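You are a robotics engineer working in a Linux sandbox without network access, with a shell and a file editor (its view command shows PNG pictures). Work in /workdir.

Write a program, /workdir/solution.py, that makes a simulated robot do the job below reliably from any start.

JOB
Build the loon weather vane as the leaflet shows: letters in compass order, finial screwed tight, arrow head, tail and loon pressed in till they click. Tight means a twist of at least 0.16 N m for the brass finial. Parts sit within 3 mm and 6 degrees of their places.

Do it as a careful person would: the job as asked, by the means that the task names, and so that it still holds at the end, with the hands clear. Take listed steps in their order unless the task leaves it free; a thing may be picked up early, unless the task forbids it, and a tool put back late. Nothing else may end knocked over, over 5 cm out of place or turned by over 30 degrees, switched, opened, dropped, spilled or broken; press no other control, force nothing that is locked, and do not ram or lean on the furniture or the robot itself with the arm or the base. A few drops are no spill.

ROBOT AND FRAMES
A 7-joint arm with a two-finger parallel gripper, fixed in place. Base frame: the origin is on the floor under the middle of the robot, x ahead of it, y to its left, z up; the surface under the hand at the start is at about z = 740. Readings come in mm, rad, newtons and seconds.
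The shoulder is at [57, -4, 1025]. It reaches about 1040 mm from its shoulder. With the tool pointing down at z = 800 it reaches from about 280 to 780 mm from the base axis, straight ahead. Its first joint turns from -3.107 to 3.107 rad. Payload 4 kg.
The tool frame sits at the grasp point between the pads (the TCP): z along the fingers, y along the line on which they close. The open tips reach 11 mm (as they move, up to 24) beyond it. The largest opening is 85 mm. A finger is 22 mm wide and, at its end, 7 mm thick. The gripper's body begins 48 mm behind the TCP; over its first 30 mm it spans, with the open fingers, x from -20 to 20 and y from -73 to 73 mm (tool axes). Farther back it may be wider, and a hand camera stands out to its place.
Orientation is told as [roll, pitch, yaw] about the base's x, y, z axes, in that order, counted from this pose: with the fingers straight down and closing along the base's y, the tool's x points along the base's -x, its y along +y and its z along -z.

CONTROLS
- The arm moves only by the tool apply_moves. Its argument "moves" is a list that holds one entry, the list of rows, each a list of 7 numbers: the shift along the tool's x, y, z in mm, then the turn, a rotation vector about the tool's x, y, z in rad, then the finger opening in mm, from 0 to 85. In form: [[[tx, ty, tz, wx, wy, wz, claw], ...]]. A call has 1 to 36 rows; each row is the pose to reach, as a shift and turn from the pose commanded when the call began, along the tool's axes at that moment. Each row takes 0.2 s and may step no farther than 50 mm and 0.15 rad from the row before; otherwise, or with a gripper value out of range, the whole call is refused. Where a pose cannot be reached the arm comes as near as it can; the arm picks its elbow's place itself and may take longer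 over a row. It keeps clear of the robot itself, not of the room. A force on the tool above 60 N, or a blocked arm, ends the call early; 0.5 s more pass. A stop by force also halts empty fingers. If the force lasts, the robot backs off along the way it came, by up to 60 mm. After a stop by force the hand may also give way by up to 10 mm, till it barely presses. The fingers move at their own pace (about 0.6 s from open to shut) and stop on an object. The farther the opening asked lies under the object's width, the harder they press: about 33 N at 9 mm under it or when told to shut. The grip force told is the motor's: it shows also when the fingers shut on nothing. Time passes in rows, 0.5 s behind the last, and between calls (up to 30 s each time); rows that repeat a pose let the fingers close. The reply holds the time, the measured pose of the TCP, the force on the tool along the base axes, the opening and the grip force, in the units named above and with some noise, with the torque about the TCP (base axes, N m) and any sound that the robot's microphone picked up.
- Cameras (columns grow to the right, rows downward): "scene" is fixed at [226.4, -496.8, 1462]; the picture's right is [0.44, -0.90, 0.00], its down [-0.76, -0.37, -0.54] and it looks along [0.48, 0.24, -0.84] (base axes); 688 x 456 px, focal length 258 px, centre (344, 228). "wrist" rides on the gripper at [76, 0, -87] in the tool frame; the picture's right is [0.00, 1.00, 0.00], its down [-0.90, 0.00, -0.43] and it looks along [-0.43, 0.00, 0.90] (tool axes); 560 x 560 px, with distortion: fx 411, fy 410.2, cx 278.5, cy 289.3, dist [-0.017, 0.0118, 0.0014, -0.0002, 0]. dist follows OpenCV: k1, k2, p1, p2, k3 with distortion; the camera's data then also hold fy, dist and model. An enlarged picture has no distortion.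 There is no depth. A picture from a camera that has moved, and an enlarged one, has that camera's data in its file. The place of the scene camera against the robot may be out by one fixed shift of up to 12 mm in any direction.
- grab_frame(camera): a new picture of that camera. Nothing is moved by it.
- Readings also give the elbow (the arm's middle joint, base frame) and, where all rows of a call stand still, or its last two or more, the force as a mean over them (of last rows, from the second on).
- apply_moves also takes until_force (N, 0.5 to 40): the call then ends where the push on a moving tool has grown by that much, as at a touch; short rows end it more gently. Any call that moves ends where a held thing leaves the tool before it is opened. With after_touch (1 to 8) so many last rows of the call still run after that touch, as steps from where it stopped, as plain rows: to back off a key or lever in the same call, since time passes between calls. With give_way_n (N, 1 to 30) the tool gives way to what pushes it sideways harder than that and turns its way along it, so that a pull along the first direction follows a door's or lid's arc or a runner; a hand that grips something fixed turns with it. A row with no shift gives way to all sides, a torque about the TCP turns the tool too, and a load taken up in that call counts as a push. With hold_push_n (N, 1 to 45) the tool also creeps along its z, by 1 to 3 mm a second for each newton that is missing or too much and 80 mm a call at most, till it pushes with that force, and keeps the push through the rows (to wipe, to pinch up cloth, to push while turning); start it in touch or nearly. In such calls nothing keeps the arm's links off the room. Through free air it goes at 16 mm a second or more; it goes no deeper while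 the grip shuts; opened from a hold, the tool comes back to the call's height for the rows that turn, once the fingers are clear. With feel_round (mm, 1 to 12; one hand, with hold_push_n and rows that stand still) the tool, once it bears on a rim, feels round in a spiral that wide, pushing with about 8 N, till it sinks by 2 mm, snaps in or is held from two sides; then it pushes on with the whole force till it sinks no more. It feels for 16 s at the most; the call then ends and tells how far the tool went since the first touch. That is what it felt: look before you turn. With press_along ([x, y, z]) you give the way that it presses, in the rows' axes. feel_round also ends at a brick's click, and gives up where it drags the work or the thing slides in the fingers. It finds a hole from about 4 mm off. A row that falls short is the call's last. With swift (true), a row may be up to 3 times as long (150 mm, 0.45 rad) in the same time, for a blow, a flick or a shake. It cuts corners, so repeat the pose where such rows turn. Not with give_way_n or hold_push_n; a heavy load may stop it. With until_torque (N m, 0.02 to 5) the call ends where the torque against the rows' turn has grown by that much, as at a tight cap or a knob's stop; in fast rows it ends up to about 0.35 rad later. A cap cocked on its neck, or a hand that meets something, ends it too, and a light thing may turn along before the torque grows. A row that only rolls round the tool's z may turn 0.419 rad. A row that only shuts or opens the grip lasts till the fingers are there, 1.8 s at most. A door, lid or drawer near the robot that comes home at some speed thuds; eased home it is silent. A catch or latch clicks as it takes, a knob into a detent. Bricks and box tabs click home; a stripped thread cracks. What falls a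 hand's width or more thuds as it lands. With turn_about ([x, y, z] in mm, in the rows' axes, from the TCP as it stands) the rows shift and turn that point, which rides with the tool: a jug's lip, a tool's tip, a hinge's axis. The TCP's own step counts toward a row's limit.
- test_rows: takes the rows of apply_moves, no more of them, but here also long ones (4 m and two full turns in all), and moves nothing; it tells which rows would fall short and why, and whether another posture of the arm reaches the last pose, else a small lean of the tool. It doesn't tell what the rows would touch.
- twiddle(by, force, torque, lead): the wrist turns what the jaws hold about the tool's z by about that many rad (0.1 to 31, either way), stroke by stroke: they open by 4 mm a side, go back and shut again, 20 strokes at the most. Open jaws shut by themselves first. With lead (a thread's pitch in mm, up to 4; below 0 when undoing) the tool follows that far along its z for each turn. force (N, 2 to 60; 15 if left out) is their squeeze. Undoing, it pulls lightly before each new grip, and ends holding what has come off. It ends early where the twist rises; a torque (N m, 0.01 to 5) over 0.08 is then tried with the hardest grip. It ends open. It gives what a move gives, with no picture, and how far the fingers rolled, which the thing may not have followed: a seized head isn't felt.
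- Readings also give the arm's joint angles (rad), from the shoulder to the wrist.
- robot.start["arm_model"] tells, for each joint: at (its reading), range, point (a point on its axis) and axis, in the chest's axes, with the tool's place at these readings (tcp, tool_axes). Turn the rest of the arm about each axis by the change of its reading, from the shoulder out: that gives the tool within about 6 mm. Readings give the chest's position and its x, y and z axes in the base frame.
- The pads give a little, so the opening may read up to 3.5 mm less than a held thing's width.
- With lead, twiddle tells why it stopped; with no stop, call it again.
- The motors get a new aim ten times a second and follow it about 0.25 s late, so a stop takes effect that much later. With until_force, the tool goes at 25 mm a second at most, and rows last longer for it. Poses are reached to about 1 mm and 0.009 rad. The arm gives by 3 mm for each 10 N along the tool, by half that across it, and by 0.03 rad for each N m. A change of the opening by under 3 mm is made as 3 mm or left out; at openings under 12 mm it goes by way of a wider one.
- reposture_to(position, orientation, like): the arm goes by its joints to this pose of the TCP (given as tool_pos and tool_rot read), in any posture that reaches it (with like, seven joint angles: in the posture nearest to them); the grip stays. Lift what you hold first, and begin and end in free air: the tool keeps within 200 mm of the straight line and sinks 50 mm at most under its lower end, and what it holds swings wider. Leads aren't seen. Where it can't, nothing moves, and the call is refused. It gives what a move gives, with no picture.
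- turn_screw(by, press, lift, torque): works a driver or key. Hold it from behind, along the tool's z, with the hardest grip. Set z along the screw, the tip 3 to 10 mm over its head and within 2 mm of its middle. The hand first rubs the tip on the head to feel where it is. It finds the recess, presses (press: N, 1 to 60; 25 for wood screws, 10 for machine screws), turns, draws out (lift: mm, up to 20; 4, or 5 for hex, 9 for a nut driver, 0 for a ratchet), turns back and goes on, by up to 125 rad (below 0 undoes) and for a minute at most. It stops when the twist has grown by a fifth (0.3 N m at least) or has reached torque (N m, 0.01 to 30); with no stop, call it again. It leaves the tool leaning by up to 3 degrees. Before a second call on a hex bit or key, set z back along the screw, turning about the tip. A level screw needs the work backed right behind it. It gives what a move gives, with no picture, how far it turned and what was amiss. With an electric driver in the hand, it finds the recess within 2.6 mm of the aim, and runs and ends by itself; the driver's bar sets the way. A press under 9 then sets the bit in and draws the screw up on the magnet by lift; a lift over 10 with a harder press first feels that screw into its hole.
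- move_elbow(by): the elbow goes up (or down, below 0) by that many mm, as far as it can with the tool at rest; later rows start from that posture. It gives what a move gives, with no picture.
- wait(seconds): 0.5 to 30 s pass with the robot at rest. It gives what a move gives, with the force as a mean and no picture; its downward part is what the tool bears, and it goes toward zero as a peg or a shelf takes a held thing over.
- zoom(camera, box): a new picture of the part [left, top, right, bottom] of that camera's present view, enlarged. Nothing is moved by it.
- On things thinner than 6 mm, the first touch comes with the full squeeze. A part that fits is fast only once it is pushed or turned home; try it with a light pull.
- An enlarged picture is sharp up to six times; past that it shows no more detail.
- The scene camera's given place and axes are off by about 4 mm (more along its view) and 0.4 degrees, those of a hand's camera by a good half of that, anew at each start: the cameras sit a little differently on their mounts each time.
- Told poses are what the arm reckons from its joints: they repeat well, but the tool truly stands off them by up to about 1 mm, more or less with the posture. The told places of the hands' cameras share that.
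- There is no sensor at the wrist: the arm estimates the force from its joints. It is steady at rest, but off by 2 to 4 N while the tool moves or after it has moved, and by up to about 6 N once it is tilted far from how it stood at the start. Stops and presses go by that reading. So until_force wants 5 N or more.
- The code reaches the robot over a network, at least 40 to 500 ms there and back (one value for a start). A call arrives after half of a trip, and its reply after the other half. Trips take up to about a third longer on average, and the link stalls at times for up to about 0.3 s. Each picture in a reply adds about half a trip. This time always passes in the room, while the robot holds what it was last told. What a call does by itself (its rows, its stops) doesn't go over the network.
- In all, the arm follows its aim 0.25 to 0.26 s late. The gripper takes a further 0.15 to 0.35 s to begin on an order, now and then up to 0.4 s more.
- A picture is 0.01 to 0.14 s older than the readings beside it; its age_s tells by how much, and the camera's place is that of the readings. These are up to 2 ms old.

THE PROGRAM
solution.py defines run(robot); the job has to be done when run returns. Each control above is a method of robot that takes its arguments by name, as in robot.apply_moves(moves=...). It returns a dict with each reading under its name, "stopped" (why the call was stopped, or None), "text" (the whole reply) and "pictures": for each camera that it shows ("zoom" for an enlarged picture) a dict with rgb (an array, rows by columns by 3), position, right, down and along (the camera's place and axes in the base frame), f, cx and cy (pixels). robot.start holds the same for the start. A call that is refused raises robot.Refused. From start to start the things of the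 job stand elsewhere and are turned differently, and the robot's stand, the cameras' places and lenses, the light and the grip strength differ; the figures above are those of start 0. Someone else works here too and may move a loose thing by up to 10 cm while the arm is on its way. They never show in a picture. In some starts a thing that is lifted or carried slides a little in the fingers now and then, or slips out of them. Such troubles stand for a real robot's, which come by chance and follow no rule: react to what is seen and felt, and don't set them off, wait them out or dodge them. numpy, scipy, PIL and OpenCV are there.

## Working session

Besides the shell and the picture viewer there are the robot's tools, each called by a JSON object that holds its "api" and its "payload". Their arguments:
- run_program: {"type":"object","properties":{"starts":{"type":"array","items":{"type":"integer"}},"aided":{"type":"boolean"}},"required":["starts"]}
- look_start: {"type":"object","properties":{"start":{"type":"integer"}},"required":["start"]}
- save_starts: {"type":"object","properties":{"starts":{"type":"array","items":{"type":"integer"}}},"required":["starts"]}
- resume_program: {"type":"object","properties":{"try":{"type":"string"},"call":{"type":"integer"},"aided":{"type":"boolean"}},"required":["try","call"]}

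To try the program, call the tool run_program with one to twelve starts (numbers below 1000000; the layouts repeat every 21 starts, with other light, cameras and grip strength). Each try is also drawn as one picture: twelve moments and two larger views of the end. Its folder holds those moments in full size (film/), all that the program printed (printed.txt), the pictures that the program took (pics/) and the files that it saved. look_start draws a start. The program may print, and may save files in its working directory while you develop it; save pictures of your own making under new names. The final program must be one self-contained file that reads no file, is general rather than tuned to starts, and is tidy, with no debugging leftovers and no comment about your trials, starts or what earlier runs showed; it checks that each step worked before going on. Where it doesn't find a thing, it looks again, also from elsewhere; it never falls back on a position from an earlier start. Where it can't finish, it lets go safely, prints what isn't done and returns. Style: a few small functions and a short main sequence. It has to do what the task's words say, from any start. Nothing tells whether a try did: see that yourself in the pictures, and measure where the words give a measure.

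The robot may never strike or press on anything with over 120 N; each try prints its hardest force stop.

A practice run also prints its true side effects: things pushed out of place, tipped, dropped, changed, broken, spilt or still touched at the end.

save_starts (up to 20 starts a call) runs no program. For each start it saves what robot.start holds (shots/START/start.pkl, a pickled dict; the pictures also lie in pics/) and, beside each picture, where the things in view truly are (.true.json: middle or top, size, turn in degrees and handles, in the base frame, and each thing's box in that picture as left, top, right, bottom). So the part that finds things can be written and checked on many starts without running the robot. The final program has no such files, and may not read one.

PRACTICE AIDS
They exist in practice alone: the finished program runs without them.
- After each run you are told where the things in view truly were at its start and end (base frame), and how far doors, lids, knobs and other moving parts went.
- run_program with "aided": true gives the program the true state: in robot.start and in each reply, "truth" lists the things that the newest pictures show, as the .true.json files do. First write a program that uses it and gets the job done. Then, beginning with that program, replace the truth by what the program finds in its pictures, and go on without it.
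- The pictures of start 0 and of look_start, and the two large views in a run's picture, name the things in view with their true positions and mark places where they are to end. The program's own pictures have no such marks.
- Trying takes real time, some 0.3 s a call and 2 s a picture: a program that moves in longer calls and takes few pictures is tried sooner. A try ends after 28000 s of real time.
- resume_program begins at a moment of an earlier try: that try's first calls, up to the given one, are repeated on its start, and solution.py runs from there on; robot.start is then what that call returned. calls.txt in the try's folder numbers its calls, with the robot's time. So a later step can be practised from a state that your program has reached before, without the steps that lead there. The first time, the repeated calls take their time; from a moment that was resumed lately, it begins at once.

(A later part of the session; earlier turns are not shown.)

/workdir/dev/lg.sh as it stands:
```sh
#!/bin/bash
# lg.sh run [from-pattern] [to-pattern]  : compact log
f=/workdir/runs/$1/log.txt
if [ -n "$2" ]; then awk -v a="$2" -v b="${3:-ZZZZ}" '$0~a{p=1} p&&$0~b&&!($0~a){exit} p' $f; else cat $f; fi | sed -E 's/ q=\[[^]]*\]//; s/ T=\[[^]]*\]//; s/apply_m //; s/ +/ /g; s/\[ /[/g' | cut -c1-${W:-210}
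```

{"api": "run_program", "payload": {"starts": [9,11,12,13,14,15], "aided": true}}

```text
start 9: the program ran to its end; ended at 1518 s after 644 calls; force stops 0; side effects: none; picture: runs/027_start9/film.png
truly, at the start (base frame, mm): weather vane mast middle [643.0, -234.0, 858.0], turned 39.0 degrees; large copper ball middle [528.0, -381.0, 765.0], turned 123.0 degrees; compass cross middle [894.0, -84.0, 750.0], turned 140.0 degrees; north letter middle [608.0, -7.0, 780.0], turned -135.0 degrees; east letter middle [707.0, 92.0, 780.0], turned -135.0 degrees; south letter middle [559.0, -56.0, 780.0], turned -135.0 degrees; west letter middle [658.0, 43.0, 781.0], turned -135.0 degrees; small copper ball middle [497.0, -187.0, 758.0], turned -136.0 degrees; long brass sleeve middle [451.0, -506.0, 761.0], turned -31.0 degrees; arrow shaft middle [329.0, -522.0, 754.0], turned 36.0 degrees; white bearing ring middle [424.0, -169.0, 744.0], turned 20.0 degrees; brass finial middle [619.0, 86.0, 754.0], turned -107.0 degrees; arrow head middle [279.0, -438.0, 777.0], turned -138.0 degrees; loon figure middle [361.0, -363.0, 804.0], turned -138.0 degrees; arrow tail middle [446.0, -286.0, 776.0], turned -138.0 degrees; letter holder middle [633.0, 18.0, 752.0], turned -135.0 degrees
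truly, at the end (base frame, mm): weather vane mast middle [643.0, -234.0, 858.0], turned 39.0 degrees; large copper ball middle [643.0, -234.0, 805.0], turned -78.0 degrees; compass cross middle [643.0, -234.0, 841.0], turned -141.0 degrees; north letter middle [704.0, -310.0, 866.0], turned -51.0 degrees; east letter middle [566.0, -295.0, 866.0], turned -141.0 degrees; south letter middle [581.0, -157.0, 866.0], turned -51.0 degrees; west letter middle [719.0, -172.0, 867.0], turned -141.0 degrees; small copper ball middle [643.0, -234.0, 869.0], turned -128.0 degrees; long brass sleeve middle [643.0, -234.0, 907.0], turned 143.0 degrees; arrow shaft middle [643.0, -234.0, 941.0], turned -140.0 degrees; white bearing ring middle [643.0, -233.0, 960.0], turned 32.0 degrees; brass finial middle [643.0, -234.0, 989.0], turned -130.0 degrees; arrow head middle [521.0, -335.0, 939.0], turned -140.0 degrees; loon figure middle [584.0, -282.0, 966.0], turned -142.0 degrees; arrow tail middle [769.0, -129.0, 938.0], turned -140.0 degrees; ornament holder middle [366.0, -359.0, 763.0], turned -138.0 degrees
Setback: the cross slipped out of the fingers
Setback: the shaft isn't where it was
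Setback: the finial slipped out of the fingers
The weather vane is built.

start 11: the program ran to its end; ended at 1325 s after 545 calls; force stops 0; side effects: none; picture: runs/027_start11/film.png
truly, at the start (base frame, mm): weather vane mast middle [559.0, 277.0, 858.0], turned -93.0 degrees; large copper ball middle [422.0, 154.0, 765.0], turned -52.0 degrees; compass cross middle [559.0, 516.0, 750.0], turned 177.0 degrees; north letter middle [344.0, 512.0, 780.0], turned -94.0 degrees; east letter middle [355.0, 651.0, 780.0], turned -94.0 degrees; south letter middle [339.0, 442.0, 780.0], turned -94.0 degrees; west letter middle [350.0, 581.0, 781.0], turned -94.0 degrees; small copper ball middle [448.0, 38.0, 758.0], turned -91.0 degrees; long brass sleeve middle [631.0, -52.0, 761.0], turned -116.0 degrees; arrow shaft middle [764.0, -95.0, 754.0], turned 59.0 degrees; white bearing ring middle [600.0, -5.0, 744.0], turned 93.0 degrees; brass finial middle [627.0, 748.0, 754.0], turned -49.0 degrees; arrow head middle [507.0, -127.0, 777.0], turned -93.0 degrees; loon figure middle [512.0, -15.0, 804.0], turned -93.0 degrees; arrow tail middle [517.0, 99.0, 776.0], turned -93.0 degrees; letter holder middle [347.0, 546.0, 752.0], turned -94.0 degrees
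truly, at the end (base frame, mm): weather vane mast middle [559.0, 277.0, 858.0], turned -93.0 degrees; large copper ball middle [559.0, 277.0, 805.0], turned 155.0 degrees; compass cross middle [558.0, 277.0, 841.0], turned -93.0 degrees; north letter middle [553.0, 179.0, 866.0], turned -93.0 degrees; east letter middle [460.0, 282.0, 866.0], turned 177.0 degrees; south letter middle [564.0, 375.0, 866.0], turned -93.0 degrees; west letter middle [657.0, 271.0, 867.0], turned 177.0 degrees; small copper ball middle [559.0, 276.0, 869.0], turned 57.0 degrees; long brass sleeve middle [559.0, 276.0, 907.0], turned -26.0 degrees; arrow shaft middle [559.0, 277.0, 941.0], turned 177.0 degrees; white bearing ring middle [559.0, 276.0, 960.0], turned 135.0 degrees; brass finial middle [559.0, 277.0, 989.0], turned 148.0 degrees; arrow head middle [401.0, 285.0, 939.0], turned 177.0 degrees; loon figure middle [483.0, 281.0, 966.0], turned 178.0 degrees; arrow tail middle [722.0, 268.0, 938.0], turned 176.0 degrees
The weather vane is built.

start 12: the program ran to its end; ended at 1372 s after 658 calls; force stops 0; side effects: none; picture: runs/027_start12/film.png
truly, at the start (base frame, mm): weather vane mast middle [427.0, -421.0, 858.0], turned -46.0 degrees; large copper ball middle [365.0, -265.0, 765.0], turned -49.0 degrees; compass cross middle [694.0, -245.0, 750.0], turned -107.0 degrees; north letter middle [487.0, -171.0, 780.0], turned -130.0 degrees; east letter middle [577.0, -64.0, 780.0], turned -130.0 degrees; south letter middle [442.0, -225.0, 780.0], turned -130.0 degrees; west letter middle [532.0, -117.0, 781.0], turned -130.0 degrees; small copper ball middle [287.0, -369.0, 758.0], turned -94.0 degrees; long brass sleeve middle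 [533.0, -532.0, 761.0], turned -97.0 degrees; arrow shaft middle [304.0, -735.0, 754.0], turned -131.0 degrees; white bearing ring middle [206.0, -480.0, 744.0], turned 118.0 degrees; brass finial middle [841.0, -89.0, 754.0], turned 62.0 degrees; arrow head middle [131.0, -700.0, 777.0], turned -146.0 degrees; loon figure middle [223.0, -637.0, 804.0], turned -146.0 degrees; arrow tail middle [318.0, -573.0, 776.0], turned -146.0 degrees
truly, at the end (base frame, mm): weather vane mast middle [427.0, -421.0, 858.0], turned -46.0 degrees; large copper ball middle [428.0, -421.0, 805.0], turned 103.0 degrees; compass cross middle [428.0, -421.0, 841.0], turned -136.0 degrees; north letter middle [357.0, -489.0, 866.0], turned -136.0 degrees; east letter middle [359.0, -351.0, 866.0], turned 134.0 degrees; south letter middle [498.0, -352.0, 866.0], turned -136.0 degrees; west letter middle [496.0, -491.0, 867.0], turned 134.0 degrees; small copper ball middle [428.0, -421.0, 869.0], turned -95.0 degrees; long brass sleeve middle [428.0, -421.0, 907.0], turned -82.0 degrees; arrow shaft middle [428.0, -421.0, 941.0], turned 134.0 degrees; white bearing ring middle [428.0, -421.0, 960.0], turned 148.0 degrees; brass finial middle [427.0, -421.0, 989.0], turned -90.0 degrees; arrow head middle [317.0, -308.0, 939.0], turned 134.0 degrees; loon figure middle [375.0, -367.0, 966.0], turned 135.0 degrees; arrow tail middle [542.0, -538.0, 938.0], turned 134.0 degrees; letter holder middle [510.0, -144.0, 752.0], turned -130.0 degrees
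Setback: can't see how the shaft lies in the fingers
Setback: can't see how the shaft lies in the fingers
Setback: the shaft isn't where it was
The weather vane is built.

start 13: the program ran to its end; ended at 1153 s after 517 calls; force stops 0; side effects: none; picture: runs/027_start13/film.png
truly, at the start (base frame, mm): weather vane mast middle [679.0, -135.0, 858.0], turned -86.0 degrees; large copper ball middle [555.0, -310.0, 765.0], turned -71.0 degrees; compass cross middle [646.0, 118.0, 750.0], turned -35.0 degrees; north letter middle [447.0, 66.0, 780.0], turned -91.0 degrees; east letter middle [449.0, 206.0, 780.0], turned -91.0 degrees; south letter middle [447.0, -4.0, 780.0], turned -91.0 degrees; west letter middle [448.0, 136.0, 781.0], turned -91.0 degrees; small copper ball middle [448.0, -244.0, 758.0], turned 59.0 degrees; long brass sleeve middle [741.0, -314.0, 761.0], turned 132.0 degrees; arrow shaft middle [500.0, -515.0, 754.0], turned -104.0 degrees; brass finial middle [653.0, 396.0, 754.0], turned -37.0 degrees; arrow head middle [628.0, -512.0, 777.0], turned -93.0 degrees; loon figure middle [633.0, -400.0, 804.0], turned -93.0 degrees; arrow tail middle [638.0, -286.0, 776.0], turned -93.0 degrees; letter holder middle [448.0, 101.0, 752.0], turned -91.0 degrees
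truly, at the end (base frame, mm): weather vane mast middle [679.0, -135.0, 858.0], turned -86.0 degrees; large copper ball middle [680.0, -135.0, 805.0], turned 177.0 degrees; compass cross middle [679.0, -135.0, 841.0], turned 94.0 degrees; north letter middle [673.0, -37.0, 866.0], turned 94.0 degrees; east letter middle [777.0, -129.0, 866.0], turned 4.0 degrees; south letter middle [686.0, -233.0, 866.0], turned 94.0 degrees; west letter middle [581.0, -142.0, 867.0], turned 4.0 degrees; small copper ball middle [679.0, -136.0, 869.0], turned -102.0 degrees; long brass sleeve middle [679.0, -135.0, 907.0], turned 119.0 degrees; arrow shaft middle [679.0, -135.0, 941.0], turned 5.0 degrees; white bearing ring middle [679.0, -135.0, 960.0], turned 67.0 degrees; brass finial middle [679.0, -135.0, 989.0], turned 35.0 degrees; arrow head middle [837.0, -122.0, 939.0], turned 5.0 degrees; loon figure middle [755.0, -129.0, 966.0], turned 3.0 degrees; arrow tail middle [516.0, -149.0, 938.0], turned 5.0 degrees; leaflet middle [955.0, -132.0, 873.0], turned -89.0 degrees
The weather vane is built.

start 14: the program ran to its end; ended at 1407 s after 606 calls; force stops 0; side effects: none; picture: runs/027_start14/film.png
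truly, at the start (base frame, mm): weather vane mast middle [665.0, 298.0, 858.0], turned 92.0 degrees; large copper ball middle [450.0, 24.0, 765.0], turned 31.0 degrees; compass cross middle [712.0, 671.0, 750.0], turned -115.0 degrees; north letter middle [508.0, 503.0, 780.0], turned -93.0 degrees; east letter middle [517.0, 643.0, 780.0], turned -93.0 degrees; south letter middle [504.0, 433.0, 780.0], turned -93.0 degrees; west letter middle [513.0, 573.0, 781.0], turned -93.0 degrees; small copper ball middle [630.0, -172.0, 758.0], turned 164.0 degrees; long brass sleeve middle [650.0, -79.0, 761.0], turned 7.0 degrees; arrow shaft middle [755.0, -44.0, 754.0], turned -95.0 degrees; white bearing ring middle [586.0, 145.0, 744.0], turned 47.0 degrees; brass finial middle [477.0, 362.0, 754.0], turned 176.0 degrees; arrow head middle [531.0, -176.0, 777.0], turned -95.0 degrees; loon figure middle [541.0, -64.0, 804.0], turned -95.0 degrees; arrow tail middle [550.0, 50.0, 776.0], turned -95.0 degrees; ornament holder middle [541.0, -58.0, 763.0], turned -95.0 degrees
truly, at the end (base frame, mm): weather vane mast middle [665.0, 298.0, 858.0], turned 92.0 degrees; large copper ball middle [665.0, 298.0, 805.0], turned -133.0 degrees; compass cross middle [665.0, 298.0, 841.0], turned -89.0 degrees; north letter middle [667.0, 200.0, 866.0], turned -89.0 degrees; east letter middle [567.0, 296.0, 866.0], turned -179.0 degrees; south letter middle [663.0, 396.0, 866.0], turned -89.0 degrees; west letter middle [763.0, 300.0, 867.0], turned -179.0 degrees; small copper ball middle [666.0, 298.0, 869.0], turned 160.0 degrees; long brass sleeve middle [665.0, 298.0, 907.0], turned -68.0 degrees; arrow shaft middle [666.0, 298.0, 941.0], turned -179.0 degrees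; white bearing ring middle [666.0, 298.0, 960.0], turned -12.0 degrees; brass finial middle [665.0, 298.0, 989.0], turned -142.0 degrees; arrow head middle [507.0, 296.0, 939.0], turned -179.0 degrees; loon figure middle [589.0, 297.0, 966.0], turned -180.0 degrees; arrow tail middle [829.0, 300.0, 938.0], turned -179.0 degrees
Setback: the finial isn't where it was
Setback: the finial isn't where it was
Setback: the finial isn't where it was
The weather vane is built.

start 15: the program ran to its end; ended at 660 s after 277 calls; force stops 0; side effects: none; picture: runs/027_start15/film.png
truly, at the start (base frame, mm): weather vane mast middle [632.0, 298.0, 858.0], turned 99.0 degrees; large copper ball middle [400.0, 191.0, 765.0], turned -172.0 degrees; compass cross middle [601.0, 591.0, 750.0], turned 169.0 degrees; north letter middle [422.0, 526.0, 780.0], turned -89.0 degrees; east letter middle [420.0, 666.0, 780.0], turned -89.0 degrees; south letter middle [423.0, 456.0, 780.0], turned -89.0 degrees; west letter middle [421.0, 596.0, 781.0], turned -89.0 degrees; small copper ball middle [480.0, 323.0, 758.0], turned 132.0 degrees; long brass sleeve middle [408.0, 248.0, 761.0], turned 7.0 degrees; arrow shaft middle [679.0, 9.0, 754.0], turned 165.0 degrees; white bearing ring middle [544.0, -125.0, 744.0], turned -134.0 degrees; brass finial middle [419.0, 802.0, 754.0], turned 5.0 degrees; arrow head middle [473.0, -45.0, 777.0], turned -93.0 degrees; loon figure middle [480.0, 67.0, 804.0], turned -93.0 degrees; arrow tail middle [486.0, 181.0, 776.0], turned -93.0 degrees; letter holder middle [421.0, 561.0, 752.0], turned -89.0 degrees
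truly, at the end (base frame, mm): weather vane mast middle [632.0, 298.0, 858.0], turned 99.0 degrees; large copper ball middle [633.0, 298.0, 805.0], turned -150.0 degrees; compass cross middle [632.0, 298.0, 841.0], turned -82.0 degrees; north letter middle [422.0, 526.0, 780.0], turned -89.0 degrees; east letter middle [420.0, 666.0, 780.0], turned -89.0 degrees; south letter middle [423.0, 456.0, 780.0], turned -89.0 degrees; west letter middle [541.0, 136.0, 744.0], turned 99.0 degrees; small copper ball middle [480.0, 323.0, 758.0], turned 132.0 degrees; long brass sleeve middle [408.0, 248.0, 761.0], turned 7.0 degrees; arrow shaft middle [679.0, 9.0, 754.0], turned 165.0 degrees; white bearing ring middle [544.0, -125.0, 744.0], turned -134.0 degrees; brass finial middle [419.0, 802.0, 754.0], turned 5.0 degrees; arrow head middle [473.0, -45.0, 777.0], turned -93.0 degrees; loon figure middle [480.0, 67.0, 804.0], turned -93.0 degrees; arrow tail middle [486.0, 181.0, 776.0], turned -93.0 degrees; ornament holder middle [480.0, 73.0, 763.0], turned -93.0 degrees
Setback: the large ball isn't where it was
Setback: the W slipped out of the fingers
Setback: the W slipped out of the fingers
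Setback: the W slipped out of the fingers
Setback: the W slipped out of the fingers
Not done: W, S, E, N, small ball, sleeve, shaft, ring, finial, head, tail, loon
```

```bash
cd /workdir; W=185 dev/lg.sh 027_start15 "===== W" | grep -v "wait\|match\|move_el" | awk '/fit/{c++; if(c>3 && prev~/fit/) {prev=$0; next}} {prev=$0; if($0!~/fit/) c=0; print}' | head -120
```

```text
===== W cpu=169
PICK W cost=0.46 at=[-0. -0. 34.97] w=8 lean=0
#147 t=382 n=2 p=[641.8 233.5 889.8] F=[1.4 1.4 -0.4] g=22.4/0.2 
#148 t=388 n=24 p=[420.8 595.9 873.8] F=[-1.1 1.3 -1.1] g=22.4/0.0 
 fit060 W q=0.75 d=[-0.15 -0.01 0. ] w=[0. 0. -0.14] at=[420.69 595.65 780.85] yaw=-88.8 true=[421.0, 596.0, 781.0] -89.0 0
#150 t=391 n=4 p=[420.8 595.4 834. ] F=[-0.8 1.8 -2.1] g=22.4/0.1 
 fit061 W q=0.78 d=[-0.15 -0.19 -0. ] w=[0. 0. -1.07] at=[420.54 595.46 780.85] yaw=-89.9 true=[421.0, 596.0, 781.0] -89.0 0
#152 t=394 n=4 p=[420.9 595.3 834.1] F=[-0.2 0.6 -2.1] g=22.4/0.0 
#153 t=397 n=11 {'until_force': 10} p=[420.4 595.9 799.1] F=[-0.3 0.5 -0.4] g=22.4/0.0 
#154 t=399 n=2 p=[420.4 595.9 799.1] F=[-0.3 0.5 -0.4] g=8.1/33.0 
 fit062 W q=0.83 d=[-0.03 0.07 -0.04] w=[0.01 0.22 -0. ] at=[420.56 595.45 780.89] yaw=-90.0 true=[421.0, 596.0, 781.0] -90.0 0
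#156 t=402 n=6 p=[420.3 595.6 833.7] F=[-0.5 0.5 -2. ] g=8.1/33.2 
 * in hand W [0.47 0.61 17.7 ] tilt=0 yaw=-90.0 belief=[-0.36 -0. 18.26]
#157 t=406 n=15 p=[588.1 436.3 949.2] F=[-1.6 -0.3 -1.1] g=0.0/23.7 stopped in row 10: the held thing left the tool; the commanded pose is now the measured one {'heard': 'thud', 'stoppe
 * in hand W [165.9 38.9 195.29] tilt=81 yaw=-168.0 belief=[-0.36 -0. 18.26]
!!! Setback: the W slipped out of the fingers
===== stock cpu=171
#158 t=409 n=11 p=[520.1 380.5 1160.5] F=[-0.6 0. -1. ] g=0.0/23.7 
#159 t=414 n=17 p=[494.1 394.2 995.5] F=[0. 1.1 -0.1] g=0.0/23.8 
 fit063 W q=0.26 d=[-0.19 0.02 -0.07] w=[-2.2 4.1 -1.51] at=[622.18 393.5 874.98] yaw=-83.2 true=[610.0, 629.0, 744.0] -164.0 91
#161 t=418 n=10 p=[523.9 472.8 995. ] F=[-0.7 0.7 -2.8] g=0.0/23.7 
 fit064 W q=0.21 d=[0.06 0.05 0.03] w=[2.71 5.63 -0.11] at=[617.37 391.63 877.69] yaw=-81.6 true=[610.0, 629.0, 744.0] -164.0 91
#163 t=422 n=10 p=[494.4 393.7 994.9] F=[-1.5 1.2 -1.1] g=0.0/23.5 
 fit065 W q=0.27 d=[0.02 -0.19 -0.08] w=[2.08 4.01 -2.56] at=[621.47 393.21 874.97] yaw=-84.1 true=[610.0, 629.0, 744.0] -164.0 91
 fit066 W q=0.24 d=[3.41 -0.05 3.71] w=[0.12 4.69 -0.18] at=[618.63 391.62 883.91] yaw=-81.8 true=[610.0, 629.0, 744.0] -164.0 91
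#166 t=426 n=2 p=[494.5 393.7 994.8] F=[-1.5 1.1 -1.2] g=85.2/0.0 
#167 t=437 n=28 p=[357.8 496.3 1144.2] F=[-0.9 1.8 -1.3] g=85.2/0.0 
#176 t=446 n=8 p=[528.9 367.2 1144.1] F=[-1.1 1. -0.9] g=85.2/0.1 
===== find_lost ['W'] fallen {'W'} cpu=177
#186 t=462 n=13 p=[513.7 630.2 892.9] F=[0.5 1.4 -1. ] g=85.2/0.1 
#190 t=473 n=30 p=[625.9 533.2 891.7] F=[1. 0.5 -0.7] g=85.2/0.0 
 fit067 W q=0.65 d=[-0.39 0.09 0. ] w=[-0. 0. -0.09] at=[609.73 628.77 744.5 ] yaw=15.9 true=[610.0, 629.0, 744.0] -164.0 91
 fit068 W q=0.69 d=[-0.01 0.07 0. ] w=[-0. -0. 0.] at=[609.73 628.85 744.5 ] yaw=15.9 true=[610.0, 629.0, 744.0] -164.0 91
 fit069 W q=0.62 d=[0.04 -0.15 -0. ] w=[0. -0. -0.] at=[609.77 628.62 744.5 ] yaw=15.9 true=[610.0, 629.0, 744.0] -164.0 91
 FOUND {'W': [609.7, 628.7, 744.5]} left []
===== W cpu=192
PICK W cost=6.04 at=[8.7 16.36 16.95] w=66 lean=-13
#194 t=490 n=2 p=[625.8 533.4 891.8] F=[2.1 1.3 -2.8] g=80.3/0.0 
#195 t=496 n=21 p=[568.9 607.3 826.3] F=[0. 1.9 -1.1] g=80.3/0.1 
 fit103 W q=0.69 d=[0.19 0.24 0. ] w=[-0. 0. 0.28] at=[609.94 628.98 744.5 ] yaw=-163.8 true=[610.0, 629.0, 744.0] -164.0 91
#197 t=498 n=4 p=[587. 618. 791.4] F=[-0.2 2.3 -0.9] g=80.3/0.1 
 fit104 W q=0.73 d=[0.77 -0.07 0. ] w=[-0. -0. 0.05] at=[610.71 628.91 744.5 ] yaw=-163.8 true=[610.0, 629.0, 744.0] -164.0 91
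#199 t=503 n=11 {'until_force': 10} p=[602.3 625.8 760.9] F=[-1.1 2. -0.3] g=80.3/0.0 
#200 t=505 n=2 p=[602.3 625.8 761.1] F=[-1.2 2.2 0. ] g=65.3/32.3 
 fit105 W q=0.60 d=[0. 0.02 0.32] w=[0.01 -0.24 -0.01] at=[611.05 628.37 744.19] yaw=-164.1 true=[611.0, 629.0, 744.0] -164.0 91
 fit106 W q=0.67 d=[2.29 0.02 -0.78] w=[0.02 0.34 -0.01] at=[609.04 627.15 745.25] yaw=-164.0 true=[611.0, 629.0, 744.0] -164.0 91
#202 t=509 n=6 p=[602.2 626.6 795.8] F=[-0.7 2. -0.9] g=65.3/32.5 
 * in hand W [1.56 -1.94 18.51] tilt=91 yaw=-164.0 belief=[0.74 -2.35 18.78]
SETDOWN W [677.11 -146.2 744.5 ] False
#203 t=518 n=36 p=[753.4 117.2 975.4] F=[-1. 2. -1.3] g=39.3/2.6 stopped in row 36: the held thing left the tool; the commanded pose is now the measured one {'heard': 'thud', 'stopped i
 * in hand W [-114.9 70.17 160.07] tilt=39 yaw=-77.0 belief=[0.74 -2.35 18.78]
 * in hand W [-166.95 87.33 178.87] tilt=91 yaw=-105.0 belief=[0.74 -2.35 18.78]
!!! Setback: the W slipped out of the fingers
===== stock cpu=195
#205 t=523 n=10 p=[750.4 116.7 1160.4] F=[0.2 0.9 -1.4] g=0.0/27.0 
#206 t=525 n=2 p=[750.4 116.6 1160.5] F=[0.1 0.9 -1.2] g=85.2/0.1 
#207 t=532 n=18 p=[562.2 -79.4 1144.2] F=[-0.3 2. -0.9] g=85.2/0.1 
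#217 t=541 n=7 p=[646.3 -212. 1076.8] F=[0.8 2. 0.1] g=85.2/0.1 
===== find_lost ['W'] fallen {'W'} cpu=197
#227 t=557 n=12 p=[651.4 34.6 892. ] F=[0.2 2.1 -0.5] g=85.2/0.0 
#229 t=563 n=18 p=[591.3 145.1 915. ] F=[-0.2 0.4 -0.5] g=85.2/0.0 
 fit107 W q=0.53 d=[0.06 -0.23 -0. ] w=[-0. -0. -0.27] at=[635.93 129.85 744.5 ] yaw=75.2 true=[636.0, 130.0, 744.0] -105.0 91
 fit108 W q=0.67 d=[-0.19 -0.55 -0. ] w=[-0. -0. 0.] at=[635.74 129.3 744.5 ] yaw=75.2 true=[636.0, 130.0, 744.0] -105.0 91
 fit109 W q=0.68 d=[0.19 0.1 0. ] w=[0. -0. -0.] at=[636.13 129.95 744.5 ] yaw=75.2 true=[636.0, 130.0, 744.0] -105.0 91
 FOUND {'W': [635.9, 129.9, 744.5]} left []
===== W cpu=208
PICK W cost=4.85 at=[0. 18.43 52. ] w=46 lean=90
#231 t=572 n=2 p=[591.4 145.1 915. ] F=[-0.1 0.3 -0.5] g=60.5/0.0 
#232 t=574 n=5 p=[601.4 137.6 837.7] F=[-0.1 1.6 -1.5] g=60.5/0.0 
 fit131 W q=0.69 d=[-0.17 -0.18 0. ] w=[0. -0. -0.1] at=[635.72 129.69 744.5 ] yaw=-104.9 true=[636.0, 130.0, 744.0] -105.0 91
#234 t=577 n=4 p=[601.8 139.4 797.8] F=[-0.6 1.4 -2. ] g=60.5/0.3 
 fit132 W q=0.71 d=[0.27 -0. 0. ] w=[0. -0. 0.08] at=[635.99 129.69 744.5 ] yaw=-104.8 true=[636.0, 130.0, 744.0] -105.0 91
#236 t=582 n=10 {'until_force': 10} p=[601.8 139.1 763.1] F=[-1.9 1.3 -1.6] g=60.5/0.0 
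#237 t=584 n=2 p=[601.9 139.2 763.3] F=[-2. 1.2 -1.5] g=46.0/32.4 
 fit133 W q=0.62 d=[-0.02 -0.06 0.54] w=[-0. -0.55 0.01] at=[636.2 130.18 744.3 ] yaw=-104.5 true=[636.0, 130.0, 744.0] -105.0 91
 fit134 W q=0.65 d=[-1.13 -0.08 1.45] w=[0. -0.6 0.02] at=[637.28 129.88 743.42] yaw=-104.5 true=[636.0, 130.0, 744.0] -105.0 91
#239 t=587 n=6 p=[601.7 138.2 798.1] F=[-0.1 0.4 -3.4] g=34.8/0.1 stopped in row 6: the held thing left the tool; the commanded pose is now the measured one {'stopped in row 6': 'the he
 * in hand W [-23.61 -1.17 54.01] tilt=91 yaw=-104.0 belief=[-35.46 -0. 18.66]
!!! Setback: the W slipped out of the fingers
===== stock cpu=212
#241 t=593 n=15 p=[601.2 138.5 1160.3] F=[-0.7 0.9 -0.2] g=0.0/18.0 
#242 t=595 n=2 p=[601.3 138.5 1160. ] F=[-0.7 0.9 -0.1] g=85.2/0.0 
#243 t=602 n=18 p=[562.6 -80.5 1144.5] F=[0.8 1.7 -0.9] g=85.2/0.1 
#253 t=611 n=7 p=[586.3 69.1 1144.7] F=[0.9 2. -1.9] g=85.2/0.0 
===== find_lost ['W'] fallen {'W'} cpu=214
#263 t=625 n=10 p=[639.9 36. 892.1] F=[0.5 1.4 -2.7] g=85.2/0.0 
#265 t=631 n=18 p=[579.5 144.2 915.3] F=[-0.3 1.5 -1.2] g=85.2/0.0 
 fit135 W q=0.62 d=[-0.22 0.43 -0. ] w=[0. 0. -0.33] at=[624.25 130.44 744.5 ] yaw=75.9 true=[624.0, 131.0, 744.0] -104.0 91
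 fit136 W q=0.66 d=[0.11 -0.34 -0. ] w=[-0. -0. 0.] at=[624.35 130.1 744.5 ] yaw=75.9 true=[624.0, 131.0, 744.0] -104.0 91
 fit137 W q=0.68 d=[-0.01 0.05 -0. ] w=[0. -0. 0.] at=[624.24 130.5 744.5 ] yaw=75.9 true=[624.0, 131.0, 744.0] -104.0 91
 FOUND {'W': [624.3, 130.4, 744.5]} left []
===== W cpu=222
PICK W cost=4.40 at=[0. 18.43 52. ] w=46 lean=90
#267 t=639 n=2 p=[579.5 144.3 915.4] F=[-0.2 1.4 -1.2] g=60.5/0.1 
#268 t=641 n=5 p=[590.8 138.9 838.2] F=[0.3 1.4 -1.3] g=60.5/0.0 
 fit159 W q=0.72 d=[0.2 0.01 -0. ] w=[0. -0. -0.06] at=[624.48 130.45 744.5 ] yaw=-104.2 true=[624.0, 131.0, 744.0] -104.0 91
#270 t=644 n=4 p=[590.6 139.4 797.2] F=[-1.4 0. -1.6] g=60.5/0.1 
 fit160 W q=0.71 d=[-0.16 0.13 0. ] w=[0. -0. 0.02] at=[624.32 130.58 744.5 ] yaw=-104.2 true=[624.0, 131.0, 744.0] -104.0 91
#272 t=648 n=10 {'until_force': 10} p=[589.8 139.2 763.4] F=[0.2 1. -1.1] g=60.5/0.2 
#273 t=650 n=2 p=[590.3 139.2 763.4] F=[-1.7 1.5 -2.3] g=46.0/32.4 
 fit161 W q=0.69 d=[-0.06 0.04 0.31] w=[0. -0.31 -0.02] at=[624.43 130.64 744.39] yaw=-104.2 true=[624.0, 131.0, 744.0] -104.0 91
 fit162 W q=0.75 d=[-1.05 0.02 1.28] w=[0. -0.53 -0.02] at=[625.42 130.38 743.55] yaw=-104.2 true=[624.0, 131.0, 744.0] -104.0 91
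#275 t=654 n=6 p=[590.2 139.1 798.3] F=[-0.5 0.4 -2.1] g=46.0/32.5 
 * in hand W [-34.72 0.41 19.37] tilt=91 yaw=-104.0 belief=[-35.06 -0. 18.97]
SETDOWN W [420.84 595.66 769. ] True
#276 t=656 n=36 p=[590.3 139.6 900.9] F=[0.4 0.2 -1.2] g=0.0/26.2 stopped in row 4: the held thing left the tool; the commanded pose is now the measured one {'stopped in row 4': 'the he
 * in hand W [46.94 -15.81 156.87] tilt=91 yaw=99.0 belief=[-35.06 -0. 18.97]
!!! Setback: the W slipped out of the fingers
#277 t=660 n=12 p=[589.3 139.5 1160.3] F=[-0.9 0.2 -2.1] g=0.0/26.5 
!!! Not done: W, S, E, N, small ball, sleeve, shaft, ring, finial, head, tail, loon
```

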